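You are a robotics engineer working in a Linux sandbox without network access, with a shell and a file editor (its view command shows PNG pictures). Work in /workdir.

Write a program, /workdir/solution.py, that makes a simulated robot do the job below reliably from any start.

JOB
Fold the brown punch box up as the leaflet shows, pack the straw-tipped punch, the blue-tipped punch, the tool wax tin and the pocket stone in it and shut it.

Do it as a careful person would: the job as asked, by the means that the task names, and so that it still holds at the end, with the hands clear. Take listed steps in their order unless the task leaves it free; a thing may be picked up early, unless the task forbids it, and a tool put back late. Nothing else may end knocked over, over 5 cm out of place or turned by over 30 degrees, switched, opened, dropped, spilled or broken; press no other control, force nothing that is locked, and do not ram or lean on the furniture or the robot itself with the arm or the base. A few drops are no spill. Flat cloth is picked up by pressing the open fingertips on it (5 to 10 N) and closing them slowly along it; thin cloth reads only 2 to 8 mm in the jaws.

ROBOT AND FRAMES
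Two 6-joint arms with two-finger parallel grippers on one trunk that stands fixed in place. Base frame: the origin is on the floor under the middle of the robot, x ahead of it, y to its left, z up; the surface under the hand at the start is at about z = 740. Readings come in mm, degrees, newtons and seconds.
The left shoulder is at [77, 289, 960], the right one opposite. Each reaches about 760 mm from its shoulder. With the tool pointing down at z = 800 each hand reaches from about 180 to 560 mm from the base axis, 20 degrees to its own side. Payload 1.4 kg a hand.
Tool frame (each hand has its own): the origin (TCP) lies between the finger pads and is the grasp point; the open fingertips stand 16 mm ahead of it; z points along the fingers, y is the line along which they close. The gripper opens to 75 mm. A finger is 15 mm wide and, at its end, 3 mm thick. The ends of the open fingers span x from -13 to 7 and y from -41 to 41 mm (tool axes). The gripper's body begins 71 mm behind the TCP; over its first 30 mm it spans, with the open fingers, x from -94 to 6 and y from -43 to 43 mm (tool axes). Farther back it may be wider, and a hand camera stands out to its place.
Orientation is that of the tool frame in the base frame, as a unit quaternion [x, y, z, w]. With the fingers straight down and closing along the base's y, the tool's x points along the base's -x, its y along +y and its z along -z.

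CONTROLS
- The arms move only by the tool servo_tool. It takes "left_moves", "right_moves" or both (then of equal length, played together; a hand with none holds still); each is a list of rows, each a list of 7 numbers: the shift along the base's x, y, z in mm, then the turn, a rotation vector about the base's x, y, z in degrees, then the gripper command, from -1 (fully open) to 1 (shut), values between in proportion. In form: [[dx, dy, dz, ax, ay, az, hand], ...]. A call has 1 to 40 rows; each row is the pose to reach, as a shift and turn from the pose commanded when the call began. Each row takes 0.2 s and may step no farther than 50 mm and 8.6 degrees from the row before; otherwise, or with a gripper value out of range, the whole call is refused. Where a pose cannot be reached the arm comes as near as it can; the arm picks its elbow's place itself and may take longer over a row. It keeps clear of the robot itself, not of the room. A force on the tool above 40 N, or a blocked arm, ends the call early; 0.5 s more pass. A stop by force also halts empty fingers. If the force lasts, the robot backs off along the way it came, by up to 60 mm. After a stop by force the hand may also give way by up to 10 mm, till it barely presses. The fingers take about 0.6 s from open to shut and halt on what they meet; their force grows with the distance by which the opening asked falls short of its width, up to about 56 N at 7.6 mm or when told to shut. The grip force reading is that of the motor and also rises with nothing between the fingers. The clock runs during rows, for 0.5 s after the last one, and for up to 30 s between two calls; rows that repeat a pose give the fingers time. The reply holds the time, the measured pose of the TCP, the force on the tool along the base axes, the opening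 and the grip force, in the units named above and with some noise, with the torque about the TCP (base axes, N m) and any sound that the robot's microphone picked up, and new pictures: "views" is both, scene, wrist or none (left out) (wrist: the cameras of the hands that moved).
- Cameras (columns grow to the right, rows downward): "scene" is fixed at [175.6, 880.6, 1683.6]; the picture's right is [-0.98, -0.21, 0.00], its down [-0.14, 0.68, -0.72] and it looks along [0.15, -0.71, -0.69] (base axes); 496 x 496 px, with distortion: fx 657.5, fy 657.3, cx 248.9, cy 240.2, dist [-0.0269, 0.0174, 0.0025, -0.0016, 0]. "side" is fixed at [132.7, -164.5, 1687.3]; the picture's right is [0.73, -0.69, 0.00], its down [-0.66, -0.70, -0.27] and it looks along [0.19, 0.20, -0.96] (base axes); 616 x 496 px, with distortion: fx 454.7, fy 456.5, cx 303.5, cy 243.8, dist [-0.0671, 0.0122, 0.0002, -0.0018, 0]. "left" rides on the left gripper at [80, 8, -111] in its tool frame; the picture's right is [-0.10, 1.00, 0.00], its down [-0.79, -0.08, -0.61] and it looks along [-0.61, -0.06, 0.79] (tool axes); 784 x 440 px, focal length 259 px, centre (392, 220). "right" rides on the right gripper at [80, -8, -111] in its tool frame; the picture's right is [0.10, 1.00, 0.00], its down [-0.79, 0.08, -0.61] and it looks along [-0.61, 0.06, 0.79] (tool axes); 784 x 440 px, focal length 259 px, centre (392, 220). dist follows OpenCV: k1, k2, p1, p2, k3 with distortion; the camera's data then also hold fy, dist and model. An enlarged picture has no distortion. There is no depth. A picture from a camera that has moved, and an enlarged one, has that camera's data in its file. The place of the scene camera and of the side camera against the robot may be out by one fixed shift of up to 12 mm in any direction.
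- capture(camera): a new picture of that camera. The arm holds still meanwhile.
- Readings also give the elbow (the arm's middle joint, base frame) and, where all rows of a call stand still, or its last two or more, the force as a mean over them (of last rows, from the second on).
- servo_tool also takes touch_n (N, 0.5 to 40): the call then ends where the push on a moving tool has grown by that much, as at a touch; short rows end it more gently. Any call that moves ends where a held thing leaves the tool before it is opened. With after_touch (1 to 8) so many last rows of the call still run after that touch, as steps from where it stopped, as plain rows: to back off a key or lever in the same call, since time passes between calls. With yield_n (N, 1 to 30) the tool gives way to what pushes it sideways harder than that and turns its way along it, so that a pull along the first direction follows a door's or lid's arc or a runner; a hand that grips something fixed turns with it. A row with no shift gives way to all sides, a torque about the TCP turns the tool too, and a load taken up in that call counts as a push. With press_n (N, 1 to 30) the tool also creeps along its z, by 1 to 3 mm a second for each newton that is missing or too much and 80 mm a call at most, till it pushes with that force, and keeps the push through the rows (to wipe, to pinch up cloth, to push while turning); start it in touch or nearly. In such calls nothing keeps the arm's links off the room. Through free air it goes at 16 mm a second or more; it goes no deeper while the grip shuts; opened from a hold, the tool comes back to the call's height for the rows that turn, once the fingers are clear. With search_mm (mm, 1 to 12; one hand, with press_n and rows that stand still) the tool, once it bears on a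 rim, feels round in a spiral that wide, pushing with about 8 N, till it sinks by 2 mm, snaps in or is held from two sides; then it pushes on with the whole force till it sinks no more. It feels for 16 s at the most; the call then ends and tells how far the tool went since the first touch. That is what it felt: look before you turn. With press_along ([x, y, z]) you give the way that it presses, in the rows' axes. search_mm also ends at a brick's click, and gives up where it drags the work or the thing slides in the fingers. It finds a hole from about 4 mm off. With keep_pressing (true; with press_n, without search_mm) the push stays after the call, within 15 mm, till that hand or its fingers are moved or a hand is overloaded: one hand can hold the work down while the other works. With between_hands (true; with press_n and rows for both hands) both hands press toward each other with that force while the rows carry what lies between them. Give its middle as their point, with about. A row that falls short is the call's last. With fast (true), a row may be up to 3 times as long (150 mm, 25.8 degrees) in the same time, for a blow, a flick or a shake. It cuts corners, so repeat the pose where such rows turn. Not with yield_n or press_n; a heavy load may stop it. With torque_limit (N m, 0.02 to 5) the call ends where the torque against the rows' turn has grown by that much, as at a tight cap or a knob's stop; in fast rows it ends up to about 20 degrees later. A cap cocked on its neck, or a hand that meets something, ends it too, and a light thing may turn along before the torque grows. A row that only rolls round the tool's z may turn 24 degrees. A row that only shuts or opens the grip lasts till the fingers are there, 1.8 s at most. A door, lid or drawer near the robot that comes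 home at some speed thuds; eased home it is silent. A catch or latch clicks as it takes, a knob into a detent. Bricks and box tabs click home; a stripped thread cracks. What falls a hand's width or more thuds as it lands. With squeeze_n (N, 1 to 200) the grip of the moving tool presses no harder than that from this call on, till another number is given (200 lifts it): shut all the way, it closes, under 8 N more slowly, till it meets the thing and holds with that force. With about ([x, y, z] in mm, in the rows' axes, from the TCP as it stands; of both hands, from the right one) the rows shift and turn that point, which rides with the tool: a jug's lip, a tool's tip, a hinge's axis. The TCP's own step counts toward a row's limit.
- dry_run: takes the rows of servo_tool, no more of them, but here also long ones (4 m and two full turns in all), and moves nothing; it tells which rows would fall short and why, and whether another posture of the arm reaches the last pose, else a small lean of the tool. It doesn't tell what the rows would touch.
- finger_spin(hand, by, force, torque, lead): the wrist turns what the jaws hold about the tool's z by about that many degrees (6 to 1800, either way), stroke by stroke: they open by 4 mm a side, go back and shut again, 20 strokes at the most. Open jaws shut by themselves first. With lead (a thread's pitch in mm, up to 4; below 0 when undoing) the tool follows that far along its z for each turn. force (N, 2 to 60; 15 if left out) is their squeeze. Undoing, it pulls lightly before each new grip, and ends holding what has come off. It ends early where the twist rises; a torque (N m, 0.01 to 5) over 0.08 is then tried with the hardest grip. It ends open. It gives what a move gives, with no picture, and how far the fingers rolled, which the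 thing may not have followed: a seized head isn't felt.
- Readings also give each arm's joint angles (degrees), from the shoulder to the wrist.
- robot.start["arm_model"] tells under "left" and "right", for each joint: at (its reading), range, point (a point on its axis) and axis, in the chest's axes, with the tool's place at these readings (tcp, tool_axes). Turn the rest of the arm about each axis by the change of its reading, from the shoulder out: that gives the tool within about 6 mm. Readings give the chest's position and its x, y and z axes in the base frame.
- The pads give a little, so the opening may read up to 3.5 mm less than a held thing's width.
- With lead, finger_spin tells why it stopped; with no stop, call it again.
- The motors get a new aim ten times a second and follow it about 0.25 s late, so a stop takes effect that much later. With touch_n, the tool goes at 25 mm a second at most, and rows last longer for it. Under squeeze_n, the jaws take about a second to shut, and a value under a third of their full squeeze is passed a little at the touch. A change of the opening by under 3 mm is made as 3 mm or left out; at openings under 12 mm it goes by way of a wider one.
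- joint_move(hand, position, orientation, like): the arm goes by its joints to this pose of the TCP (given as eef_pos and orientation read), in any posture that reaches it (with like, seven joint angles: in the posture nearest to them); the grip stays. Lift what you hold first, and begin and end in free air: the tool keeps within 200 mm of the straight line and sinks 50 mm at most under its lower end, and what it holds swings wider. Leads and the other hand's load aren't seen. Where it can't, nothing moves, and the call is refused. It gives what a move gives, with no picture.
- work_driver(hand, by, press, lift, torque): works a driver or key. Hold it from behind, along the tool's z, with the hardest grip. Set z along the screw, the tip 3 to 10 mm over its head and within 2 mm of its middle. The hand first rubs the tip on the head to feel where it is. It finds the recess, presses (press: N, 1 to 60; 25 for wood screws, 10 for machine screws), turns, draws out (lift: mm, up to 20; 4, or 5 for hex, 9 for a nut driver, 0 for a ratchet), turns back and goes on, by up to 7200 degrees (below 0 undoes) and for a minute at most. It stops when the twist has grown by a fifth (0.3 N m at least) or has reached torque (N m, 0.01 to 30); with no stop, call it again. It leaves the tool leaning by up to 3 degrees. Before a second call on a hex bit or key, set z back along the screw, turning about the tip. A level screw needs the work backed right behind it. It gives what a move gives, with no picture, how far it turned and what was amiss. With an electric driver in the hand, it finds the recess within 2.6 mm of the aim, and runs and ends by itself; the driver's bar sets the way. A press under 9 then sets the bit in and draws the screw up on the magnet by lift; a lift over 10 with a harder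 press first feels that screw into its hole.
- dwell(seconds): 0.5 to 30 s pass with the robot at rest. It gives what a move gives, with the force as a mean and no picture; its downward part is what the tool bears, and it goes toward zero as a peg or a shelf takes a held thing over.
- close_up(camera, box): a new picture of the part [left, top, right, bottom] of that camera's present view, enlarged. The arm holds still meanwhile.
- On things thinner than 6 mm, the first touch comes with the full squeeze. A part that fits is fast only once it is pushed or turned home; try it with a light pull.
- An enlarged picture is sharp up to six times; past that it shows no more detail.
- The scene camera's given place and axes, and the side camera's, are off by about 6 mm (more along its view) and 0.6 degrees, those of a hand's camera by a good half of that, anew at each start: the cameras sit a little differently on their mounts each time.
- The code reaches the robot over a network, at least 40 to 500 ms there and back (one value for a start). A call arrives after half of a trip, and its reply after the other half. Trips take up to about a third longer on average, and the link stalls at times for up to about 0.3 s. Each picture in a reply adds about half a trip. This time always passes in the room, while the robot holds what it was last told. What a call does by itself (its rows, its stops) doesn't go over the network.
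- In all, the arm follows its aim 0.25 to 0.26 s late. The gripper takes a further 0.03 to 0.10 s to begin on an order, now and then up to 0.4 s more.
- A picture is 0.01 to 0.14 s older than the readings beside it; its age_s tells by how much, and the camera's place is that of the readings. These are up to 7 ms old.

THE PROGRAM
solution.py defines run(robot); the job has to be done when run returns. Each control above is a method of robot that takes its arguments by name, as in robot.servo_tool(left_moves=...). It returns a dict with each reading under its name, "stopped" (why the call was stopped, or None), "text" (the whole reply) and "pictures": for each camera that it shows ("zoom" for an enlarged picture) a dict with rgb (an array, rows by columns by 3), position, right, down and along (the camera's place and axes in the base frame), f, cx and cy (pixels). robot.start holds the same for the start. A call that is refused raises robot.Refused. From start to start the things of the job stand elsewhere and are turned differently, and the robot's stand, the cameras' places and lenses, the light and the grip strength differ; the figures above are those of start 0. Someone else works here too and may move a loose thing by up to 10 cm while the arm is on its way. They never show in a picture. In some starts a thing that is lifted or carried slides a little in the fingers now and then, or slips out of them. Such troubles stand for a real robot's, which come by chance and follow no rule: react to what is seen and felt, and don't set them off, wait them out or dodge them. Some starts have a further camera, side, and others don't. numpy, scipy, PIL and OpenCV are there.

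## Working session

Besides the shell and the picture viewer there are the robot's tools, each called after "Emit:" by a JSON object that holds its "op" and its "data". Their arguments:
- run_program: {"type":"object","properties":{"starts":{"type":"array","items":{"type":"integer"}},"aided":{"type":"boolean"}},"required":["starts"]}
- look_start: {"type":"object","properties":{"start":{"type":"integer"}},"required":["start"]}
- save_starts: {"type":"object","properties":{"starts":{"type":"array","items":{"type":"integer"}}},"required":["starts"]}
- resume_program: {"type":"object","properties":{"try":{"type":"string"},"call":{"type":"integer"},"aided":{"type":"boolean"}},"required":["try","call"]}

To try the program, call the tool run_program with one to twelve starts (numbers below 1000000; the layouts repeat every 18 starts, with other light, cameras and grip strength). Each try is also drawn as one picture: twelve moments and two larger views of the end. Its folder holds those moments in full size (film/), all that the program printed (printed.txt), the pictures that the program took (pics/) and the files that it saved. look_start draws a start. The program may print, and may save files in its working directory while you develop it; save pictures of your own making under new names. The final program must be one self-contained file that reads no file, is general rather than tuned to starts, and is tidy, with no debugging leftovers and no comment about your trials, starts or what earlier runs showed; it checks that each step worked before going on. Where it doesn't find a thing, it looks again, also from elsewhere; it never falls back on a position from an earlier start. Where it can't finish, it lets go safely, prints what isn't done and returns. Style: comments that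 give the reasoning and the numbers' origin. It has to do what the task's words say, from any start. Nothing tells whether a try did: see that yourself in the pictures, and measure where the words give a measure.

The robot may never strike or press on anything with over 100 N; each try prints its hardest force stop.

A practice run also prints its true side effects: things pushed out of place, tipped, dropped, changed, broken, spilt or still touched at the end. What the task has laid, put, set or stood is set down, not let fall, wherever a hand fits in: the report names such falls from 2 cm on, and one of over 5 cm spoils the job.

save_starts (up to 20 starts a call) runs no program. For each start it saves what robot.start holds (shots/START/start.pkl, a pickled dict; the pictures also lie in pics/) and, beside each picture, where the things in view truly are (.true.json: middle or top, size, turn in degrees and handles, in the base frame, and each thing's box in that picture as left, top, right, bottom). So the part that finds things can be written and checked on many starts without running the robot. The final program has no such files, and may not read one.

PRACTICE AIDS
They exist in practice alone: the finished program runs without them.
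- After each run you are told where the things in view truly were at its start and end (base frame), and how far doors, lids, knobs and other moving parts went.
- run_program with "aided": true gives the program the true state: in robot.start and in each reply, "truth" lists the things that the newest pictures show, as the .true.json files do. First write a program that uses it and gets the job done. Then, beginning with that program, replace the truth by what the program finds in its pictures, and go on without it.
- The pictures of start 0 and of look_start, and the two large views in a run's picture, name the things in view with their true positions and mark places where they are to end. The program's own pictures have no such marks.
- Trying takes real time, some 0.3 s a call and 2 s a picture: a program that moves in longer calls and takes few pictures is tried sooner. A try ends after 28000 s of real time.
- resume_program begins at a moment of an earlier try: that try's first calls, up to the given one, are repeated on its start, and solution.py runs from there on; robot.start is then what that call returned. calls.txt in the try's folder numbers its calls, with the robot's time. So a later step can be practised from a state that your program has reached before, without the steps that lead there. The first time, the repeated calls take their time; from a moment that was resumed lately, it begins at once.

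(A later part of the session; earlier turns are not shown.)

Emit:
{"op": "run_program", "data": {"starts": [36,38,39,40,41,42,43,44], "aided": true}}

```text
start 36: the program ran to its end; ended at 1079 s after 604 calls; force stops 0; side effects: none; picture: runs/089_start36/film.png
truly, at the start (base frame, mm): brown punch box middle [345.0, -6.0, 741.0], turned -91.0 degrees; straw-tipped punch middle [439.0, 257.0, 749.0], turned 12.0 degrees; brown punch box inside top [347.0, -6.0, 743.0], turned -91.0 degrees; blue-tipped punch middle [305.0, 187.0, 748.0], turned -26.0 degrees; tool wax tin middle [515.0, -205.0, 749.0], turned 27.0 degrees; pocket stone middle [293.0, -249.0, 748.0], turned -133.0 degrees; brown punch box left side middle [347.0, 93.0, 741.0], turned to -0.0 degrees (shut 90.0, open 0.0); brown punch box left front ear middle [257.0, 94.0, 741.0], turned to -0.0 degrees (shut 90.0, open 0.0); brown punch box right side middle [344.0, -105.0, 741.0], turned to -0.0 degrees (shut 90.0, open 0.0); brown punch box right front ear middle [255.0, -104.0, 741.0], turned to -0.0 degrees (shut 90.0, open 0.0); brown punch box left back ear middle [433.0, 92.0, 741.0], turned to 0.0 degrees (shut 90.0, open 0.0); brown punch box front wall middle [259.0, -5.0, 741.0], turned to -0.0 degrees (shut 90.0, open 0.0); brown punch box right back ear middle [430.0, -106.0, 741.0], turned to 0.0 degrees (shut 90.0, open 0.0); brown punch box wall top middle [233.0, -5.0, 741.0], turned to -0.0 degrees (shut 90.0, open 0.0); brown punch box inner wall middle [207.0, -4.0, 741.0], turned to 0.0 degrees (shut 90.0, open 0.0); brown punch box back wall middle [432.0, -7.0, 741.0], turned to -0.0 degrees (shut 90.0, open 0.0)
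truly, at the end (base frame, mm): brown punch box middle [394.0, -48.0, 741.0], turned 0.0 degrees; brown punch box inside top [394.0, -47.0, 743.0], turned 0.0 degrees; blue-tipped punch middle [399.0, -26.0, 751.0], turned -14.0 degrees; pocket stone middle [420.0, -78.0, 751.0], turned 0.0 degrees; brown punch box wall top middle [394.0, -109.0, 787.0], turned to 83.3 degrees (shut 90.0, open 0.0); brown punch box front wall middle [394.0, -113.0, 764.0], turned to 89.4 degrees (shut 90.0, open 0.0); brown punch box inner wall middle [394.0, -105.0, 765.0], turned to 95.8 degrees (shut 90.0, open 0.0); brown punch box lid flap middle [394.0, -101.0, 762.0], turned to 83.7 degrees (shut 90.0, open 0.0); brown punch box right front ear middle [442.0, -109.0, 764.0], turned to 89.6 degrees (shut 90.0, open 0.0); brown punch box left front ear middle [346.0, -109.0, 764.0], turned to 89.6 degrees (shut 90.0, open 0.0); brown punch box back wall middle [394.0, 17.0, 764.0], turned to 87.4 degrees (shut 90.0, open 0.0); brown punch box lid middle [394.0, -41.0, 783.0], turned to 95.8 degrees (shut 90.0, open 0.0); brown punch box right back ear middle [445.0, 13.0, 764.0], turned to 89.4 degrees (shut 90.0, open 0.0); brown punch box left back ear middle [343.0, 13.0, 764.0], turned to 89.4 degrees (shut 90.0, open 0.0); brown punch box right side middle [470.0, -48.0, 764.0], turned to 90.4 degrees (shut 90.0, open 0.0); brown punch box right lid wing middle [466.0, -43.0, 766.0], turned to 88.2 degrees (shut 90.0, open 0.0)
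truly, parts that move: brown punch box left side turns from 90 (shut) to 0 (open) degrees: -0 at the start, -0 to 159.1 on the way, 90.5 at the end; brown punch box left front ear turns from 90 (shut) to 0 (open) degrees: -0 at the start, -73.1 to 144.6 on the way, 89.6 at the end; brown punch box right side turns from 90 (shut) to 0 (open) degrees: -0 at the start, -0 to 158 on the way, 90.4 at the end; brown punch box right front ear turns from 90 (shut) to 0 (open) degrees: -0 at the start, -69.3 to 145.5 on the way, 89.6 at the end; brown punch box left back ear turns from 90 (shut) to 0 (open) degrees: 0 at the start, -73.1 to 167 on the way, 89.4 at the end; brown punch box front wall turns from 90 (shut) to 0 (open) degrees: -0 at the start, -0 to 90.7 on the way, 89.4 at the end; brown punch box right back ear turns from 90 (shut) to 0 (open) degrees: 0 at the start, -69.2 to 153.9 on the way, 89.4 at the end; brown punch box wall top turns from 90 (shut) to 0 (open) degrees: -0 at the start, -0 to 98.4 on the way, 83.3 at the end
FINISHED 604

start 38: the program ran to its end; ended at 1202 s after 597 calls; force stops 0; side effects: none; picture: runs/089_start38/film.png
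truly, at the start (base frame, mm): brown punch box middle [408.0, -72.0, 741.0], turned -94.0 degrees; straw-tipped punch middle [448.0, 144.0, 749.0], turned -144.0 degrees; brown punch box inside top [409.0, -72.0, 743.0], turned -94.0 degrees; blue-tipped punch middle [622.0, 100.0, 748.0], turned 5.0 degrees; tool wax tin middle [414.0, -290.0, 749.0], turned -63.0 degrees; pocket stone middle [538.0, -364.0, 748.0], turned 60.0 degrees; brown punch box right side middle [401.0, -171.0, 741.0], turned to -0.0 degrees (shut 90.0, open 0.0); folded blue t-shirt middle [540.0, 508.0, 769.0], turned -89.0 degrees; brown punch box right front ear middle [312.0, -165.0, 741.0], turned to -0.0 degrees (shut 90.0, open 0.0); folded blue t-shirt middle [536.0, 498.0, 749.0], turned -91.0 degrees; brown punch box right back ear middle [487.0, -176.0, 741.0], turned to 0.0 degrees (shut 90.0, open 0.0); brown punch box right lid wing middle [572.0, -172.0, 741.0], turned to 0.0 degrees (shut 90.0, open 0.0); brown punch box front wall middle [321.0, -66.0, 741.0], turned to -0.0 degrees (shut 90.0, open 0.0); brown punch box wall top middle [295.0, -64.0, 741.0], turned to -0.0 degrees (shut 90.0, open 0.0); brown punch box back wall middle [494.0, -78.0, 741.0], turned to -0.0 degrees (shut 90.0, open 0.0); brown punch box inner wall middle [270.0, -62.0, 741.0], turned to -0.0 degrees (shut 90.0, open 0.0)
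truly, at the end (base frame, mm): brown punch box middle [388.0, -49.0, 741.0], turned -1.0 degrees; straw-tipped punch middle [391.0, -1.0, 752.0], turned 176.0 degrees; brown punch box inside top [388.0, -48.0, 743.0], turned -1.0 degrees; blue-tipped punch middle [386.0, -25.0, 751.0], turned 169.0 degrees; tool wax tin middle [351.0, -68.0, 752.0], turned -5.0 degrees; pocket stone middle [412.0, -78.0, 751.0], turned 180.0 degrees; brown punch box wall top middle [387.0, -110.0, 787.0], turned to 82.4 degrees (shut 90.0, open 0.0); brown punch box front wall middle [387.0, -114.0, 764.0], turned to 89.4 degrees (shut 90.0, open 0.0); brown punch box inner wall middle [387.0, -107.0, 765.0], turned to 96.7 degrees (shut 90.0, open 0.0); brown punch box lid flap middle [387.0, -102.0, 762.0], turned to 83.7 degrees (shut 90.0, open 0.0); brown punch box right front ear middle [435.0, -111.0, 764.0], turned to 89.6 degrees (shut 90.0, open 0.0); brown punch box left front ear middle [339.0, -109.0, 764.0], turned to 89.6 degrees (shut 90.0, open 0.0); brown punch box back wall middle [389.0, 16.0, 764.0], turned to 87.4 degrees (shut 90.0, open 0.0); brown punch box lid middle [388.0, -42.0, 783.0], turned to 95.8 degrees (shut 90.0, open 0.0); brown punch box right back ear middle [440.0, 11.0, 764.0], turned to 89.4 degrees (shut 90.0, open 0.0); brown punch box left back ear middle [338.0, 13.0, 764.0], turned to 89.4 degrees (shut 90.0, open 0.0)
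truly, parts that move: brown punch box right side turns from 90 (shut) to 0 (open) degrees: -0 at the start, -0 to 159.1 on the way, 90 at the end; brown punch box right front ear turns from 90 (shut) to 0 (open) degrees: -0 at the start, -73.2 to 145.7 on the way, 89.6 at the end; brown punch box right back ear turns from 90 (shut) to 0 (open) degrees: 0 at the start, -73.1 to 158.4 on the way, 89.4 at the end; brown punch box right lid wing turns from 90 (shut) to 0 (open) degrees: 0 at the start, -0.5 to 155.7 on the way, 87.7 at the end; brown punch box front wall turns from 90 (shut) to 0 (open) degrees: -0 at the start, -0.2 to 90.5 on the way, 89.4 at the end; brown punch box wall top turns from 90 (shut) to 0 (open) degrees: -0 at the start, -0 to 98.2 on the way, 82.4 at the end; brown punch box back wall turns from 90 (shut) to 0 (open) degrees: -0 at the start, -1 to 90.8 on the way, 87.4 at the end; brown punch box inner wall turns from 90 (shut) to 0 (open) degrees: -0 at the start, -0 to 111.2 on the way, 96.7 at the end
FINISHED 597

start 39: the program ran to its end; ended at 1147 s after 647 calls; force stops 0; side effects: none; picture: runs/089_start39/film.png
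truly, at the start (base frame, mm): brown punch box middle [367.0, 12.0, 741.0], turned -94.0 degrees; straw-tipped punch middle [419.0, 197.0, 749.0], turned -135.0 degrees; brown punch box inside top [368.0, 11.0, 743.0], turned -94.0 degrees; blue-tipped punch middle [286.0, 191.0, 748.0], turned 124.0 degrees; tool wax tin middle [283.0, -168.0, 749.0], turned 2.0 degrees; pocket stone middle [380.0, -162.0, 748.0], turned -86.0 degrees; brown punch box left side middle [374.0, 110.0, 741.0], turned to -0.0 degrees (shut 90.0, open 0.0); brown punch box left front ear middle [285.0, 117.0, 741.0], turned to -0.0 degrees (shut 90.0, open 0.0); brown punch box left back ear middle [460.0, 104.0, 741.0], turned to 0.0 degrees (shut 90.0, open 0.0); brown punch box right front ear middle [270.0, -80.0, 741.0], turned to -0.0 degrees (shut 90.0, open 0.0); brown punch box front wall middle [280.0, 18.0, 741.0], turned to -0.0 degrees (shut 90.0, open 0.0); brown punch box wall top middle [254.0, 20.0, 741.0], turned to -0.0 degrees (shut 90.0, open 0.0); brown punch box right side middle [359.0, -87.0, 741.0], turned to -0.0 degrees (shut 90.0, open 0.0); brown punch box inner wall middle [229.0, 22.0, 741.0], turned to 0.0 degrees (shut 90.0, open 0.0); brown punch box back wall middle [453.0, 5.0, 741.0], turned to -0.0 degrees (shut 90.0, open 0.0); brown punch box left lid wing middle [544.0, 87.0, 741.0], turned to 0.0 degrees (shut 90.0, open 0.0)
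truly, at the end (base frame, mm): brown punch box middle [390.0, -52.0, 741.0], turned -1.0 degrees; straw-tipped punch middle [392.0, -3.0, 752.0], turned 2.0 degrees; brown punch box inside top [390.0, -50.0, 743.0], turned -1.0 degrees; blue-tipped punch middle [393.0, -28.0, 751.0], turned 169.0 degrees; brown punch box wall top middle [389.0, -113.0, 787.0], turned to 81.4 degrees (shut 90.0, open 0.0); brown punch box front wall middle [389.0, -116.0, 764.0], turned to 89.4 degrees (shut 90.0, open 0.0); brown punch box inner wall middle [389.0, -109.0, 765.0], turned to 97.6 degrees (shut 90.0, open 0.0); brown punch box lid flap middle [389.0, -104.0, 762.0], turned to 83.8 degrees (shut 90.0, open 0.0); brown punch box right front ear middle [437.0, -114.0, 764.0], turned to 89.6 degrees (shut 90.0, open 0.0); brown punch box left front ear middle [341.0, -112.0, 764.0], turned to 89.6 degrees (shut 90.0, open 0.0); brown punch box back wall middle [392.0, 13.0, 764.0], turned to 87.4 degrees (shut 90.0, open 0.0); brown punch box lid middle [390.0, -45.0, 783.0], turned to 95.8 degrees (shut 90.0, open 0.0); brown punch box left back ear middle [341.0, 10.0, 764.0], turned to 89.4 degrees (shut 90.0, open 0.0); brown punch box right back ear middle [442.0, 8.0, 764.0], turned to 89.4 degrees (shut 90.0, open 0.0); brown punch box right side middle [466.0, -54.0, 764.0], turned to 90.4 degrees (shut 90.0, open 0.0); brown punch box left side middle [314.0, -50.0, 764.0], turned to 90.3 degrees (shut 90.0, open 0.0)
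truly, parts that move: brown punch box left side turns from 90 (shut) to 0 (open) degrees: -0 at the start, -0 to 158.8 on the way, 90.3 at the end; brown punch box left front ear turns from 90 (shut) to 0 (open) degrees: -0 at the start, -72.1 to 145.7 on the way, 89.6 at the end; brown punch box left back ear turns from 90 (shut) to 0 (open) degrees: 0 at the start, -72.1 to 167 on the way, 89.4 at the end; brown punch box right front ear turns from 90 (shut) to 0 (open) degrees: -0 at the start, -71.5 to 144.6 on the way, 89.6 at the end; brown punch box front wall turns from 90 (shut) to 0 (open) degrees: -0 at the start, -0.2 to 90.7 on the way, 89.4 at the end; brown punch box wall top turns from 90 (shut) to 0 (open) degrees: -0 at the start, -0 to 98.4 on the way, 81.4 at the end; brown punch box right side turns from 90 (shut) to 0 (open) degrees: -0 at the start, -0 to 158.6 on the way, 90.4 at the end; brown punch box inner wall turns from 90 (shut) to 0 (open) degrees: 0 at the start, 0 to 111.1 on the way, 97.6 at the end
FINISHED 647

start 40: the program ran to its end; ended at 1293 s after 600 calls; force stops 0; side effects: none; picture: runs/089_start40/film.png
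truly, at the start (base frame, mm): brown punch box middle [325.0, -29.0, 741.0], turned -80.0 degrees; straw-tipped punch middle [389.0, 232.0, 749.0], turned 106.0 degrees; brown punch box inside top [327.0, -28.0, 743.0], turned -80.0 degrees; blue-tipped punch middle [245.0, 157.0, 748.0], turned -164.0 degrees; tool wax tin middle [327.0, -215.0, 749.0], turned -27.0 degrees; pocket stone middle [427.0, -262.0, 748.0], turned -49.0 degrees; brown punch box left side middle [308.0, 69.0, 741.0], turned to -0.0 degrees (shut 90.0, open 0.0); brown punch box left back ear middle [393.0, 84.0, 741.0], turned to 0.0 degrees (shut 90.0, open 0.0); brown punch box left front ear middle [220.0, 54.0, 741.0], turned to -0.0 degrees (shut 90.0, open 0.0); brown punch box right front ear middle [254.0, -141.0, 741.0], turned to -0.0 degrees (shut 90.0, open 0.0); brown punch box right side middle [342.0, -126.0, 741.0], turned to -0.0 degrees (shut 90.0, open 0.0); brown punch box left lid wing middle [478.0, 88.0, 741.0], turned to 0.0 degrees (shut 90.0, open 0.0); brown punch box back wall middle [411.0, -14.0, 741.0], turned to -0.0 degrees (shut 90.0, open 0.0); brown punch box front wall middle [239.0, -43.0, 741.0], turned to -0.0 degrees (shut 90.0, open 0.0); brown punch box wall top middle [214.0, -48.0, 741.0], turned to -0.0 degrees (shut 90.0, open 0.0); brown punch box inner wall middle [189.0, -52.0, 741.0], turned to 0.0 degrees (shut 90.0, open 0.0)
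truly, at the end (base frame, mm): brown punch box middle [391.0, -55.0, 741.0], turned -2.0 degrees; straw-tipped punch middle [392.0, -9.0, 752.0], turned 177.0 degrees; brown punch box inside top [391.0, -53.0, 743.0], turned -2.0 degrees; blue-tipped punch middle [392.0, -35.0, 751.0], turned 169.0 degrees; tool wax tin middle [353.0, -74.0, 752.0], turned 32.0 degrees; pocket stone middle [416.0, -82.0, 751.0], turned -2.0 degrees; brown punch box wall top middle [389.0, -116.0, 787.0], turned to 81.8 degrees (shut 90.0, open 0.0); brown punch box front wall middle [389.0, -119.0, 764.0], turned to 89.4 degrees (shut 90.0, open 0.0); brown punch box inner wall middle [390.0, -112.0, 765.0], turned to 97.2 degrees (shut 90.0, open 0.0); brown punch box lid flap middle [390.0, -108.0, 762.0], turned to 83.7 degrees (shut 90.0, open 0.0); brown punch box left front ear middle [342.0, -114.0, 764.0], turned to 89.6 degrees (shut 90.0, open 0.0); brown punch box back wall middle [393.0, 10.0, 764.0], turned to 87.4 degrees (shut 90.0, open 0.0); brown punch box lid middle [392.0, -48.0, 783.0], turned to 95.8 degrees (shut 90.0, open 0.0); brown punch box left back ear middle [342.0, 8.0, 764.0], turned to 89.4 degrees (shut 90.0, open 0.0); brown punch box right side middle [468.0, -57.0, 764.0], turned to 89.9 degrees (shut 90.0, open 0.0); brown punch box right lid wing middle [464.0, -52.0, 766.0], turned to 89.2 degrees (shut 90.0, open 0.0)
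truly, parts that move: brown punch box left side turns from 90 (shut) to 0 (open) degrees: -0 at the start, -0 to 158.4 on the way, 89.9 at the end; brown punch box left back ear turns from 90 (shut) to 0 (open) degrees: 0 at the start, -70.7 to 165.5 on the way, 89.4 at the end; brown punch box left front ear turns from 90 (shut) to 0 (open) degrees: -0 at the start, -70.7 to 145.9 on the way, 89.6 at the end; brown punch box right front ear turns from 90 (shut) to 0 (open) degrees: -0 at the start, -71.8 to 147.4 on the way, 89.6 at the end; brown punch box right side turns from 90 (shut) to 0 (open) degrees: -0 at the start, -0 to 158.7 on the way, 89.9 at the end; brown punch box left lid wing turns from 90 (shut) to 0 (open) degrees: 0 at the start, -0.7 to 158 on the way, 88.5 at the end; brown punch box back wall turns from 90 (shut) to 0 (open) degrees: -0 at the start, -0.9 to 90.9 on the way, 87.4 at the end; brown punch box front wall turns from 90 (shut) to 0 (open) degrees: -0 at the start, -0 to 90.5 on the way, 89.4 at the end
FINISHED 600

start 41: the program ran to its end; ended at 1567 s after 684 calls; force stops 2, the hardest at 40 N; side effects: none; picture: runs/089_start41/film.png
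truly, at the start (base frame, mm): brown punch box middle [508.0, -148.0, 741.0], turned 55.0 degrees; straw-tipped punch middle [411.0, 84.0, 749.0], turned 12.0 degrees; brown punch box inside top [506.0, -147.0, 743.0], turned 55.0 degrees; blue-tipped punch middle [547.0, 95.0, 748.0], turned -145.0 degrees; tool wax tin middle [525.0, -419.0, 749.0], turned 170.0 degrees; pocket stone middle [440.0, -368.0, 748.0], turned 64.0 degrees; folded blue t-shirt middle [540.0, 458.0, 769.0], turned -89.0 degrees; folded blue t-shirt middle [536.0, 448.0, 749.0], turned -91.0 degrees; brown punch box right lid wing middle [418.0, 22.0, 741.0], turned to 0.0 degrees (shut 90.0, open 0.0)
truly, at the end (base frame, mm): brown punch box middle [386.0, -58.0, 741.0], turned -61.0 degrees; straw-tipped punch middle [596.0, 204.0, 749.0], turned 87.0 degrees; brown punch box inside top [388.0, -57.0, 743.0], turned -61.0 degrees; blue-tipped punch middle [540.0, 232.0, 748.0], turned -94.0 degrees; tool wax tin middle [525.0, -419.0, 749.0], turned 170.0 degrees; pocket stone middle [439.0, -397.0, 748.0], turned -1.0 degrees; brown punch box left side middle [349.0, 9.0, 764.0], turned to 90.0 degrees (shut 90.0, open 0.0); brown punch box right side middle [423.0, -125.0, 764.0], turned to 90.0 degrees (shut 90.0, open 0.0); brown punch box wall top middle [333.0, -87.0, 787.0], turned to 82.5 degrees (shut 90.0, open 0.0); brown punch box left lid wing middle [469.0, 71.0, 822.0], turned to 88.9 degrees (shut 90.0, open 0.0); brown punch box front wall middle [330.0, -89.0, 764.0], turned to 89.4 degrees (shut 90.0, open 0.0); brown punch box left back ear middle [412.0, 15.0, 764.0], turned to 95.0 degrees (shut 90.0, open 0.0); brown punch box inner wall middle [336.0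, -86.0, 765.0], turned to 96.5 degrees (shut 90.0, open 0.0); brown punch box right lid wing middle [539.0, -55.0, 822.0], turned to 90.1 degrees (shut 90.0, open 0.0); brown punch box right back ear middle [464.0, -73.0, 764.0], turned to 90.5 degrees (shut 90.0, open 0.0); brown punch box back wall middle [458.0, -18.0, 755.0], turned to 35.8 degrees (shut 90.0, open 0.0)
truly, parts that move: brown punch box right lid wing turns from 90 (shut) to 0 (open) degrees: 0 at the start, -0.1 to 159.4 on the way, 90.1 at the end; brown punch box left back ear turns from 90 (shut) to 0 (open) degrees: 0 at the start, -69.3 to 167.2 on the way, 95 at the end; brown punch box left side turns from 90 (shut) to 0 (open) degrees: -0 at the start, -0.1 to 158 on the way, 90 at the end; brown punch box back wall turns from 90 (shut) to 0 (open) degrees: -0 at the start, -0.4 to 91 on the way, 35.8 at the end; brown punch box left lid wing turns from 90 (shut) to 0 (open) degrees: 0 at the start, -0.4 to 157.1 on the way, 88.9 at the end; brown punch box lid flap turns from 90 (shut) to 0 (open) degrees: 0 at the start, -16.2 to 110.8 on the way, 59.1 at the end; brown punch box lid turns from 90 (shut) to 0 (open) degrees: -0 at the start, -0.1 to 23.2 on the way, 6.8 at the end; brown punch box right back ear turns from 90 (shut) to 0 (open) degrees: 0 at the start, -74.2 to 159.8 on the way, 90.5 at the end
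FAILED Unfinished('packing the straw-tipped punch') 684

start 42: the program ran to its end; ended at 1088 s after 613 calls; force stops 0; side effects: none; picture: runs/089_start42/film.png
truly, at the start (base frame, mm): brown punch box middle [346.0, 38.0, 741.0], turned -110.0 degrees; straw-tipped punch middle [456.0, 266.0, 749.0], turned -3.0 degrees; brown punch box inside top [348.0, 37.0, 743.0], turned -110.0 degrees; blue-tipped punch middle [220.0, 195.0, 748.0], turned 55.0 degrees; tool wax tin middle [482.0, -200.0, 749.0], turned -138.0 degrees; pocket stone middle [383.0, -140.0, 748.0], turned 155.0 degrees; brown punch box right side middle [313.0, -55.0, 741.0], turned to -0.0 degrees (shut 90.0, open 0.0); brown punch box right back ear middle [394.0, -84.0, 741.0], turned to 0.0 degrees (shut 90.0, open 0.0); brown punch box right front ear middle [229.0, -25.0, 741.0], turned to -0.0 degrees (shut 90.0, open 0.0); brown punch box left front ear middle [295.0, 161.0, 741.0], turned to -0.0 degrees (shut 90.0, open 0.0); brown punch box left side middle [380.0, 131.0, 741.0], turned to -0.0 degrees (shut 90.0, open 0.0); brown punch box back wall middle [428.0, 9.0, 741.0], turned to -0.0 degrees (shut 90.0, open 0.0); brown punch box right lid wing middle [477.0, -103.0, 741.0], turned to 0.0 degrees (shut 90.0, open 0.0); brown punch box front wall middle [265.0, 67.0, 741.0], turned to -0.0 degrees (shut 90.0, open 0.0); brown punch box wall top middle [240.0, 76.0, 741.0], turned to -0.0 degrees (shut 90.0, open 0.0); brown punch box left back ear middle [461.0, 102.0, 741.0], turned to 0.0 degrees (shut 90.0, open 0.0)
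truly, at the end (base frame, mm): brown punch box middle [381.0, -49.0, 741.0], turned -1.0 degrees; straw-tipped punch middle [384.0, -5.0, 752.0], turned -1.0 degrees; brown punch box inside top [381.0, -48.0, 743.0], turned -1.0 degrees; blue-tipped punch middle [387.0, -31.0, 751.0], turned -9.0 degrees; tool wax tin middle [340.0, -68.0, 752.0], turned -76.0 degrees; pocket stone middle [406.0, -82.0, 751.0], turned 180.0 degrees; brown punch box wall top middle [380.0, -110.0, 787.0], turned to 83.4 degrees (shut 90.0, open 0.0); brown punch box front wall middle [380.0, -114.0, 764.0], turned to 89.4 degrees (shut 90.0, open 0.0); brown punch box inner wall middle [380.0, -106.0, 765.0], turned to 95.6 degrees (shut 90.0, open 0.0); brown punch box lid flap middle [381.0, -102.0, 762.0], turned to 83.7 degrees (shut 90.0, open 0.0); brown punch box right front ear middle [428.0, -111.0, 764.0], turned to 89.6 degrees (shut 90.0, open 0.0); brown punch box left front ear middle [333.0, -110.0, 764.0], turned to 89.6 degrees (shut 90.0, open 0.0); brown punch box back wall middle [382.0, 16.0, 764.0], turned to 87.4 degrees (shut 90.0, open 0.0); brown punch box lid middle [381.0, -42.0, 783.0], turned to 95.9 degrees (shut 90.0, open 0.0); brown punch box left back ear middle [331.0, 12.0, 764.0], turned to 89.4 degrees (shut 90.0, open 0.0); brown punch box right back ear middle [433.0, 11.0, 764.0], turned to 89.4 degrees (shut 90.0, open 0.0)
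truly, parts that move: brown punch box right side turns from 90 (shut) to 0 (open) degrees: -0 at the start, -0 to 158.6 on the way, 90.5 at the end; brown punch box right back ear turns from 90 (shut) to 0 (open) degrees: 0 at the start, -71.4 to 164.3 on the way, 89.4 at the end; brown punch box right front ear turns from 90 (shut) to 0 (open) degrees: -0 at the start, -71.5 to 145.4 on the way, 89.6 at the end; brown punch box left front ear turns from 90 (shut) to 0 (open) degrees: -0 at the start, -75.5 to 145.3 on the way, 89.6 at the end; brown punch box left side turns from 90 (shut) to 0 (open) degrees: -0 at the start, -0 to 159.8 on the way, 90.5 at the end; brown punch box back wall turns from 90 (shut) to 0 (open) degrees: -0 at the start, -1 to 91.1 on the way, 87.4 at the end; brown punch box right lid wing turns from 90 (shut) to 0 (open) degrees: 0 at the start, 0 to 159.6 on the way, 87.8 at the end; brown punch box front wall turns from 90 (shut) to 0 (open) degrees: -0 at the start, -0 to 90.7 on the way, 89.4 at the end
FINISHED 613

start 43: the program ran to its end; ended at 1393 s after 625 calls; force stops 0; side effects: none; picture: runs/089_start43/film.png
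truly, at the start (base frame, mm): brown punch box middle [479.0, 54.0, 741.0], turned -52.0 degrees; straw-tipped punch middle [531.0, 363.0, 749.0], turned -4.0 degrees; brown punch box inside top [480.0, 55.0, 743.0], turned -52.0 degrees; blue-tipped punch middle [424.0, 263.0, 748.0], turned 74.0 degrees; tool wax tin middle [476.0, -187.0, 749.0], turned 72.0 degrees; pocket stone middle [674.0, -196.0, 748.0], turned -16.0 degrees; brown punch box left side middle [418.0, 132.0, 741.0], turned to -0.0 degrees (shut 90.0, open 0.0); brown punch box left front ear middle [348.0, 77.0, 741.0], turned to -0.0 degrees (shut 90.0, open 0.0); brown punch box left back ear middle [486.0, 185.0, 741.0], turned to 0.0 degrees (shut 90.0, open 0.0); brown punch box front wall middle [411.0, 0.0, 741.0], turned to -0.0 degrees (shut 90.0, open 0.0); brown punch box wall top middle [390.0, -16.0, 741.0], turned to -0.0 degrees (shut 90.0, open 0.0); brown punch box back wall middle [547.0, 107.0, 741.0], turned to -0.0 degrees (shut 90.0, open 0.0); brown punch box inner wall middle [370.0, -32.0, 741.0], turned to 0.0 degrees (shut 90.0, open 0.0); brown punch box left lid wing middle [559.0, 229.0, 741.0], turned to 0.0 degrees (shut 90.0, open 0.0); brown punch box lid middle [612.0, 157.0, 741.0], turned to -0.0 degrees (shut 90.0, open 0.0); brown punch box right side middle [540.0, -24.0, 741.0], turned to -0.0 degrees (shut 90.0, open 0.0)
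truly, at the end (base frame, mm): brown punch box middle [392.0, -47.0, 741.0], turned -1.0 degrees; brown punch box inside top [392.0, -45.0, 743.0], turned -1.0 degrees; blue-tipped punch middle [397.0, -25.0, 751.0], turned -13.0 degrees; tool wax tin middle [354.0, -62.0, 752.0], turned 131.0 degrees; pocket stone middle [411.0, -74.0, 751.0], turned 0.0 degrees; brown punch box wall top middle [391.0, -108.0, 787.0], turned to 83.2 degrees (shut 90.0, open 0.0); brown punch box front wall middle [391.0, -112.0, 764.0], turned to 89.4 degrees (shut 90.0, open 0.0); brown punch box inner wall middle [391.0, -104.0, 765.0], turned to 95.9 degrees (shut 90.0, open 0.0); brown punch box lid flap middle [391.0, -100.0, 766.0], turned to 85.7 degrees (shut 90.0, open 0.0); brown punch box right front ear middle [439.0, -109.0, 764.0], turned to 89.6 degrees (shut 90.0, open 0.0); brown punch box left front ear middle [343.0, -108.0, 764.0], turned to 89.6 degrees (shut 90.0, open 0.0); brown punch box back wall middle [393.0, 18.0, 764.0], turned to 87.2 degrees (shut 90.0, open 0.0); brown punch box lid middle [392.0, -40.0, 785.0], turned to 93.9 degrees (shut 90.0, open 0.0); brown punch box right back ear middle [444.0, 13.0, 764.0], turned to 89.3 degrees (shut 90.0, open 0.0); brown punch box left back ear middle [341.0, 14.0, 764.0], turned to 89.3 degrees (shut 90.0, open 0.0); brown punch box right lid wing middle [465.0, -43.0, 769.0], turned to 88.1 degrees (shut 90.0, open 0.0)
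truly, parts that move: brown punch box left side turns from 90 (shut) to 0 (open) degrees: -0 at the start, -0 to 158.9 on the way, 88.9 at the end; brown punch box left front ear turns from 90 (shut) to 0 (open) degrees: -0 at the start, -72.4 to 148 on the way, 89.6 at the end; brown punch box left back ear turns from 90 (shut) to 0 (open) degrees: 0 at the start, -72.4 to 164.1 on the way, 89.3 at the end; brown punch box front wall turns from 90 (shut) to 0 (open) degrees: -0 at the start, -0 to 90.6 on the way, 89.4 at the end; brown punch box wall top turns from 90 (shut) to 0 (open) degrees: -0 at the start, -0 to 98.2 on the way, 83.2 at the end; brown punch box back wall turns from 90 (shut) to 0 (open) degrees: -0 at the start, -0.7 to 90.7 on the way, 87.2 at the end; brown punch box inner wall turns from 90 (shut) to 0 (open) degrees: 0 at the start, 0 to 107.2 on the way, 95.9 at the end; brown punch box left lid wing turns from 90 (shut) to 0 (open) degrees: 0 at the start, -0.9 to 157.2 on the way, 88.5 at the end
FINISHED 625

start 44: the program ran to its end; ended at 1252 s after 630 calls; force stops 0; side effects: none; picture: runs/089_start44/film.png
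truly, at the start (base frame, mm): brown punch box middle [432.0, 108.0, 741.0], turned 109.0 degrees; straw-tipped punch middle [285.0, 329.0, 749.0], turned 34.0 degrees; brown punch box inside top [430.0, 108.0, 743.0], turned 109.0 degrees; blue-tipped punch middle [279.0, 236.0, 748.0], turned -18.0 degrees; tool wax tin middle [378.0, -185.0, 749.0], turned -155.0 degrees; pocket stone middle [458.0, -149.0, 748.0], turned -146.0 degrees; brown punch box left lid wing middle [300.0, -32.0, 741.0], turned to 0.0 degrees (shut 90.0, open 0.0); brown punch box left back ear middle [384.0, -14.0, 741.0], turned to 0.0 degrees (shut 90.0, open 0.0); brown punch box lid middle [273.0, 52.0, 741.0], turned to -0.0 degrees (shut 90.0, open 0.0); brown punch box right back ear middle [318.0, 173.0, 741.0], turned to 0.0 degrees (shut 90.0, open 0.0); brown punch box back wall middle [350.0, 80.0, 741.0], turned to -0.0 degrees (shut 90.0, open 0.0); brown punch box lid flap middle [201.0, 27.0, 741.0], turned to 0.0 degrees (shut 90.0, open 0.0); brown punch box left side middle [465.0, 15.0, 741.0], turned to -0.0 degrees (shut 90.0, open 0.0); brown punch box right side middle [399.0, 202.0, 741.0], turned to -0.0 degrees (shut 90.0, open 0.0); brown punch box right lid wing middle [241.0, 135.0, 741.0], turned to 0.0 degrees (shut 90.0, open 0.0); brown punch box right front ear middle [483.0, 231.0, 741.0], turned to -0.0 degrees (shut 90.0, open 0.0)
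truly, at the end (base frame, mm): brown punch box middle [388.0, -48.0, 741.0], turned -1.0 degrees; straw-tipped punch middle [398.0, -5.0, 752.0], turned 1.0 degrees; brown punch box inside top [388.0, -46.0, 743.0], turned -1.0 degrees; blue-tipped punch middle [392.0, -30.0, 751.0], turned -9.0 degrees; tool wax tin middle [348.0, -69.0, 752.0], turned -99.0 degrees; brown punch box wall top middle [386.0, -109.0, 787.0], turned to 83.0 degrees (shut 90.0, open 0.0); brown punch box front wall middle [386.0, -112.0, 764.0], turned to 89.4 degrees (shut 90.0, open 0.0); brown punch box inner wall middle [386.0, -105.0, 765.0], turned to 96.0 degrees (shut 90.0, open 0.0); brown punch box lid flap middle [387.0, -100.0, 762.0], turned to 83.7 degrees (shut 90.0, open 0.0); brown punch box right front ear middle [434.0, -110.0, 764.0], turned to 89.6 degrees (shut 90.0, open 0.0); brown punch box left front ear middle [338.0, -108.0, 764.0], turned to 89.6 degrees (shut 90.0, open 0.0); brown punch box back wall middle [389.0, 17.0, 764.0], turned to 87.4 degrees (shut 90.0, open 0.0); brown punch box lid middle [388.0, -41.0, 783.0], turned to 95.8 degrees (shut 90.0, open 0.0); brown punch box left back ear middle [338.0, 14.0, 764.0], turned to 89.4 degrees (shut 90.0, open 0.0); brown punch box right back ear middle [440.0, 12.0, 764.0], turned to 89.4 degrees (shut 90.0, open 0.0); brown punch box right side middle [464.0, -50.0, 764.0], turned to 89.9 degrees (shut 90.0, open 0.0)
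truly, parts that move: brown punch box left lid wing turns from 90 (shut) to 0 (open) degrees: 0 at the start, -0.7 to 156.5 on the way, 87.7 at the end; brown punch box left back ear turns from 90 (shut) to 0 (open) degrees: 0 at the start, -73.1 to 168.2 on the way, 89.4 at the end; brown punch box lid turns from 90 (shut) to 0 (open) degrees: -0 at the start, -0 to 95.8 on the way, 95.8 at the end; brown punch box right back ear turns from 90 (shut) to 0 (open) degrees: 0 at the start, -72.1 to 163.5 on the way, 89.4 at the end; brown punch box back wall turns from 90 (shut) to 0 (open) degrees: -0 at the start, -0.7 to 91.1 on the way, 87.4 at the end; brown punch box lid flap turns from 90 (shut) to 0 (open) degrees: 0 at the start, -15.9 to 116.1 on the way, 83.7 at the end; brown punch box left side turns from 90 (shut) to 0 (open) degrees: -0 at the start, -0.1 to 159.1 on the way, 89.9 at the end; brown punch box right side turns from 90 (shut) to 0 (open) degrees: -0 at the start, -0.1 to 158.8 on the way, 89.9 at the end
FINISHED 630
```

```bash
cd /workdir; for s in 36 38 39 40 42 43 44; do echo == $s; grep -E '!!|trying|FAIL |#[1-9]|False|scoop.*side|trim' runs/089_start$s/log.txt | grep -v "click" | cut -c1-170; done; echo ==41;  grep -E '!!|trying|FAIL |#[1-9]|False|scoop.*side|trim|carry|CAL|packing' runs/089_start41/log.txt | cut -c1-220
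```

```text
== 36
  scoop 133 right side 37.1 -0.1 -> r 34.5
  scoop 173 left side 42.9 0.4 -> r 42.3
  scoop 175 left side 36.0 2.1 -> r 33.2
  trim 467 left [ 0.1  0.3 -2.5  1.6  0.3  0.1] [ 43.8  68.7  33.4  75.4  88.9 -13.5]
== 38
  scoop 132 right side 37.9 1.2 -> r 35.0
  scoop 172 left side 38.1 0.7 -> r 35.6
== 39
  scoop 151 right side 43.0 -1.3 -> r 41.9
  scoop 153 right side 34.8 1.7 -> r 33.3
  scoop 197 left side 37.1 2.1 -> r 35.6
== 40
  scoop 147 right side 37.9 0.3 -> r 34.7
  scoop 188 left side 37.0 0.6 -> r 34.5
  trim 497 left [-0.1  0.2 -2.2  1.4  0.3  0. ] [ 47.9  70.5  30.8  76.   87.4 -12.5]
== 42
  scoop 153 right side 36.1 2.3 -> r 34.0
  scoop 193 left side 37.6 0.4 -> r 34.6
== 43
  scoop 115 right side 41.0 1.3 -> r 42.9
raising the right side: the finger did not get under the side; trying again
MARK raising the right side #1 call 124 t 273.7
  scoop 141 right side 33.3 0.3 -> r 31.3
  scoop 185 left side 38.6 1.0 -> r 36.1
  trim 470 left [ 0.1  1.1 -3.6  2.2 -0.1  0.1] [ -7.4  65.8  39.8  74.5  89.3 -13.9]
== 44
MARK moving the box #1 call 109 t 195.8
MARK moving the box #2 call 123 t 228.7
MARK moving the box #3 call 137 t 262.8
  scoop 168 right side 42.7 0.2 -> r 42.0
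  scoop 170 right side 37.0 2.1 -> r 34.4
  scoop 213 left side 37.8 1.0 -> r 35.8
==41
CAL 21 [ 503.  -140.   146.2] [-5.   8.   1.2] [-0.7 -0.  -0.4  4.3  0.7 -2.5] [ 0.6  0.4  0.2 -2.2 -0.5 -1.6]
  carry 36 blue-tipped punch left [539.4 101.8   8.5] 214 ([547.0, 95.0, 748.0], -145.0) -> [(array([530., 245.,   0.]), 90)]
  carry 58 pocket stone right [ 439.7 -362.2    8. ] 69 ([440.0, -368.0, 748.0], 64.0) -> [(array([ 440., -390.,    0.]), 0)]
  carry 75 straw-tipped punch left [401.3  88.1   9.5] 13 ([411.0, 84.0, 749.0], 12.0) -> [(array([580., 215.,   0.]), 90)]
MARK moving the box #1 call 118 t 258.7
MARK moving the box #2 call 132 t 295.9
MARK moving the box #3 call 146 t 331.4
  scoop 176 right side 43.9 -1.1 -> r 42.8
  scoop 178 right side 35.0 3.2 -> r 33.7
  scoop 220 left side 37.5 0.8 -> r 35.2
  !! 350 servo_tool ['heard: click, click'] None
  trim 405 left [ 0.   0.1 -0.4  3.1  0.1  0.1] [27.3 52.1 37.9 80.2 88.9 29. ]
  trim 406 left [ 0.1  0.2 -0.   6.4  0.1 -0.2] [27.4 51.8 37.2 79.8 89.3 29.3]
  !! 407 servo_tool ['left hand out of reach, approached as far as the arm can: row 1 (row 1: joint 4 at its end (1 is at the shoulder); short by 5.0 mm and 2.0 degrees)'] None
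  trim 407 left [-0.   0.7 -2.4  9.1  0.  -0.2] [27.6 51.5 39.9 80.5 89.3 29.1]
  trim 418 left [ 0.   1.3 -1.8  3.2  0.2 -2.3] [ 1.  41.5 81.4 59.5 45.2 21.3]
  trim 419 left [ 0.1  1.  -2.   3.5  0.3 -2.2] [ 1.1 42.4 82.2 53.4 45.4 19.1]
  trim 420 left [-0.   1.  -1.6  3.1  0.2 -2.1] [ 1.2 42.1 81.5 54.1 45.5 19.1]
  trim 433 left [ 0.   1.1 -1.1  2.2  0.1 -0.1] [26.4 36.8 64.9 74.4 89.5 26.1]
  trim 434 left [ 0.1  0.7 -1.3  2.4 -0.  -0.1] [26.3 37.2 65.5 73.5 89.5 28.1]
  trim 453 left [ 0.1  1.1 -1.2  2.3  0.2 -0.1] [31.  37.1 65.5 73.1 89.2 32.9]
MARK packing the straw-tipped punch #0 call 473 t 1132.4
  carry 490 straw-tipped punch left [579.6 215.5   9.5] -270 ([586.0, 209.0, 749.0], 89.0) -> [(array([412.7, -35.6,   3. ]), np.float64(119.88928875483313))]
  !! 491 servo_tool [] stopped in row 21 (left hand): the force on the tool passed its limit at 40 N (the readings are from after the stop); the commanded pose is now the measured one
packing the straw-tipped punch: stopped in row 21 (left hand): the force on the tool passed its limit at 40 N (the readings are from after the stop); the commanded pose is now the measured one; trying again
MARK packing the straw-tipped punch #1 call 500 t 1191.9
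  carry 505 straw-tipped punch left [578.9 225.1   9.5] -274 ([586.0, 209.0, 749.0], 89.0) -> [(array([412.2, -34.1,   3. ]), np.float64(119.80400543201429))]
  521 carry/glance FAIL n1 0.00 d[ 89.2 156.   19.8] 
  trim 522 left [ 0.1  2.  -4.6  1.2  0.5 -0. ] [ 14.6  69.7  39.   65.5  89.2 -73.9]
  trim 523 left [ 0.2  1.7 -3.5  0.5  0.4  0. ] [ 14.7  71.7  34.3  67.8  89.6 -73.8]
packing the straw-tipped punch: the box is not where it was; trying again
  trim 533 left [ 0.   0.2  2.5 -2.   0.1 -0. ] [27.3 36.  63.3 74.9 89.6 29. ]
  537 persist/look FAIL n3 0.00 d[ 89.2 156.   19.8] 
MARK packing the straw-tipped punch #2 call 538 t 1268.6
  trim 554 left [-0.1  0.3  1.8 -2.3  0.  -0.1] [27.2 35.4 66.8 73.6 89.3 28.9]
  carry 559 straw-tipped punch left [577.8 220.9   9.5] 87 ([584.0, 212.0, 749.0], 88.0) -> [(array([411.5, -33.9,   3. ]), np.float64(120.19634612785401))]
  trim 560 left [ 0.1 -0.3  1.7 -2.3 -0.   0.2] [ 14.3  65.4  39.3  68.8  90.  -77.4]
  trim 564 left [ 0.1  3.5 -4.2  1.5  0.2  0.1] [ 14.6  72.   33.4  69.2  89.6 -74.5]
  trim 565 left [-0.1  2.8 -4.9  1.2  0.1  0. ] [ 14.6  75.4  29.9  72.   89.6 -74.3]
  !! 566 servo_tool [] stopped in row 2 (left hand): the force on the tool passed its limit at 40 N (the readings are from after the stop); the commanded pose is now the measured one
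packing the straw-tipped punch: stopped in row 2 (left hand): the force on the tool passed its limit at 40 N (the readings are from after the stop); the commanded pose is now the measured one; trying again
  trim 571 left [-0.2 -1.2  3.9 -2.5 -0.9 -0.3] [27.5 36.4 64.  75.2 90.3 29.2]
  trim 572 left [-0.4 -0.9  2.8 -2.2 -1.5 -0.6] [27.4 34.8 69.  72.6 90.  29.2]
  trim 573 left [-0.3 -0.7  3.3 -2.1 -1.2 -0.3] [27.1 34.9 67.4 72.6 89.  28.7]
MARK packing the straw-tipped punch #3 call 576 t 1345.5
  trim 577 left [-0.3 -1.1  3.6 -2.5 -1.2 -0.2] [27.1 35.6 67.7 73.  89.4 28.7]
  trim 578 left [-0.2 -1.2  3.3 -2.4 -1.2 -0.3] [27.1 35.2 68.2 72.6 89.4 29. ]
  trim 579 left [-0.2 -1.   3.2 -2.1 -1.4 -0.5] [27.2 35.  68.1 72.4 89.6 28.9]
  carry 583 straw-tipped punch left [576.6 221.2   9.5] 87 ([584.0, 212.0, 749.0], 88.0) -> [(array([411.9, -33.3,   3. ]), np.float64(120.34417555298307))]
  trim 588 left [ 0.1  2.8 -3.4  2.3  0.4  0.2] [ 14.9  72.6  33.3  69.3  89.5 -74.5]
  trim 589 left [ 0.1  2.9 -1.4  1.8  0.3  0.1] [ 14.9  74.2  28.1  71.7  89.6 -74.5]
  599 carry/glance FAIL n0 0.00 d[ 78.1 166.6  15.3] 
packing the straw-tipped punch: the box is not where it was; trying again
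  trim 611 left [-0.3 -1.2  3.6 -2.7 -1.2 -0.3] [27.6 36.3 63.4 76.  91.4 29.5]
  trim 612 left [-0.4 -1.2  3.2 -2.4 -1.4 -0.6] [27.3 35.1 68.3 72.4 89.6 29. ]
  614 persist/look FAIL n5 0.01 d[ 78.1 166.6  15.3] 
MARK packing the straw-tipped punch #4 call 615 t 1424.7
  trim 617 left [-0.4 -0.6  2.6 -2.1 -1.2 -0.2] [23.4 14.  98.3 63.5 89.1 24.7]
  trim 618 left [-0.4 -0.4  2.4 -2.1 -1.3 -0.4] [23.4 14.3 97.8 63.8 89.6 25.2]
  trim 628 left [-0.5 -0.5  2.7 -1.8 -1.3 -0.5] [26.9 35.2 68.2 71.9 89.3 28.5]
  trim 629 left [-0.4 -0.9  3.4 -2.5 -1.2 -0.6] [26.8 35.5 67.8 72.9 89.3 28.5]
  trim 632 left [-0.2 -0.9  2.9 -2.4 -1.2 -0.4] [26.8 35.4 68.  72.8 89.4 28.5]
  trim 633 left [-0.3 -1.   3.4 -2.5 -1.4 -0.4] [27.3 35.4 66.9 73.1 89.6 28.8]
  trim 634 left [-0.4 -1.   3.2 -2.4 -1.3 -0.4] [27.1 35.4 67.7 72.8 89.3 28.7]
  sight 636 find straw- False 0.00 [590.7 208.2   9.5]
  carry 640 straw-tipped punch left [602.8 192.2   9.5] 89 ([596.0, 204.0, 749.0], 87.0) -> [(array([412.9, -33.2,   3. ]), np.float64(119.90746127929066))]
  trim 641 left [-0.2 -5.3 13.5 -7.5 -0.4 -0.3] [ 7.  71.2 25.4 72.  88.2 97.4]
  trim 642 left [-0.1 -3.8  8.4 -6.8 -0.4 -0.2] [ 7.1 65.3 40.9 66.2 89.1 97.4]
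  trim 643 left [-0.1 -4.  10.9 -7.1 -0.3 -0.1] [ 7.1 67.1 33.2 67.1 89.1 97.4]
  trim 646 left [ 0.1  2.6 -4.2  2.7  0.4  0.3] [ 15.1  66.5  37.3  66.2  90.  -75.3]
  !! 649 servo_tool ["left hand out of reach, approached as far as the arm can: row 27 (row 27: the arm can't take that pose from this posture; short by 2.0 mm and 3.0 degrees)"] None
  trim 649 left [-0.2  3.8 14.8 -8.6 -0.3 21.7] [ 6.9 62.4 25.3 71.2 89.4 75.2]
  trim 650 left [-0.3 13.3 -2.2 -5.6 -2.9 21.7] [ 6.6 55.2 57.5 58.4 91.6 96.8]
  trim 651 left [-0.3 15.9 -5.9 -1.6 -3.2 21.3] [ 6.6 62.2 44.1 57.3 89.1 97.2]
  !! 653 servo_tool ["left hand out of reach, approached as far as the arm can: row 3 (row 3: the arm can't take that pose from this posture; short by 36.0 mm and 2.0 degrees)"] None
packing the straw-tipped punch: a pose was out of reach; trying again
  trim 657 left [ 1.6 -1.6  7.8 -5.   3.6  1.6] [25.5 36.9 59.7 77.9 85.8 27.1]
  trim 658 left [ 1.8 -0.7  6.  -4.4  3.6  1.7] [26.8 34.5 69.2 72.4 89.3 28.7]
  trim 659 left [ 1.8 -0.4  6.1 -4.3  3.6  1.7] [27.1 35.1 67.3 72.8 89.4 28.6]
MARK packing the straw-tipped punch #5 call 662 t 1529.3
  trim 663 left [ 1.8 -0.5  6.2 -4.3  3.6  1.8] [27.1 35.3 67.5 73.1 89.4 28.7]
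  carry 666 straw-tipped punch left [584.1 218.3   9.5] 93 ([596.0, 204.0, 749.0], 87.0) -> [(array([412.3, -32.9,   3. ]), np.float64(119.93281562257647))]
  !! 667 servo_tool ['left hand out of reach, approached as far as the arm can: row 8 (row 8: joint 4 at its end (1 is at the shoulder); short by 14.0 mm and 5.0 degrees)'] None
  trim 667 left [ -8.1   9.5  12.6 -16.5  -4.3 -56.8] [ 20.1  53.5  34.3  78.   85.7 -16.9]
  trim 668 left [-11.8  26.4 -19.2  -4.2  -7.1 -61.5] [ 13.9  46.7  72.4  53.5  80.7 -70.7]
  trim 669 left [-10.8  38.  -44.2   9.2  -7.3 -60.6] [  9.1  51.9  65.7  52.4  78.1 -76.4]
  trim 671 left [-11.9  60.6 -91.7  35.   -6.8 -61.8] [ 12.   51.5  76.7  44.5  77.2 -77.1]
  trim 672 left [ -14.3  103.  -170.7   71.4   -6.6  -64.2] [ 13.2  31.8 108.1  33.9  77.5 -75.8]
  !! 673 servo_tool ["left hand out of reach, approached as far as the arm can: row 7 (row 7: the arm would meet the robot's body; short by 7.0 mm and 0.0 degrees)"] None
  trim 673 left [ -33.8  189.3 -298.7  116.8  -10.   -83.7] [ 30.3 -12.1 157.1  24.9  81.  -58.6]
  sight 674 stays straw- False 0.00 [586.6 211.3   9.5]
packing the straw-tipped punch: the straw-tipped punch is not where it was; trying again
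  !! 678 servo_tool ["left hand out of reach, approached as far as the arm can: row 2 (row 2: the arm would meet the robot's body; short by 8.0 mm and 0.0 degrees)"] None
  !! 679 servo_tool ["left hand out of reach, approached as far as the arm can: row 1 (row 1: the arm would meet the robot's body; short by 21.0 mm and 0.0 degrees)"] None
    self.persist(f"packing the {thing.name}", partial(self.pack_thing, thing), lambda: thing.packed, 6)
g_bench.Unfinished: packing the straw-tipped punch
FAILED Unfinished('packing the straw-tipped punch')
```

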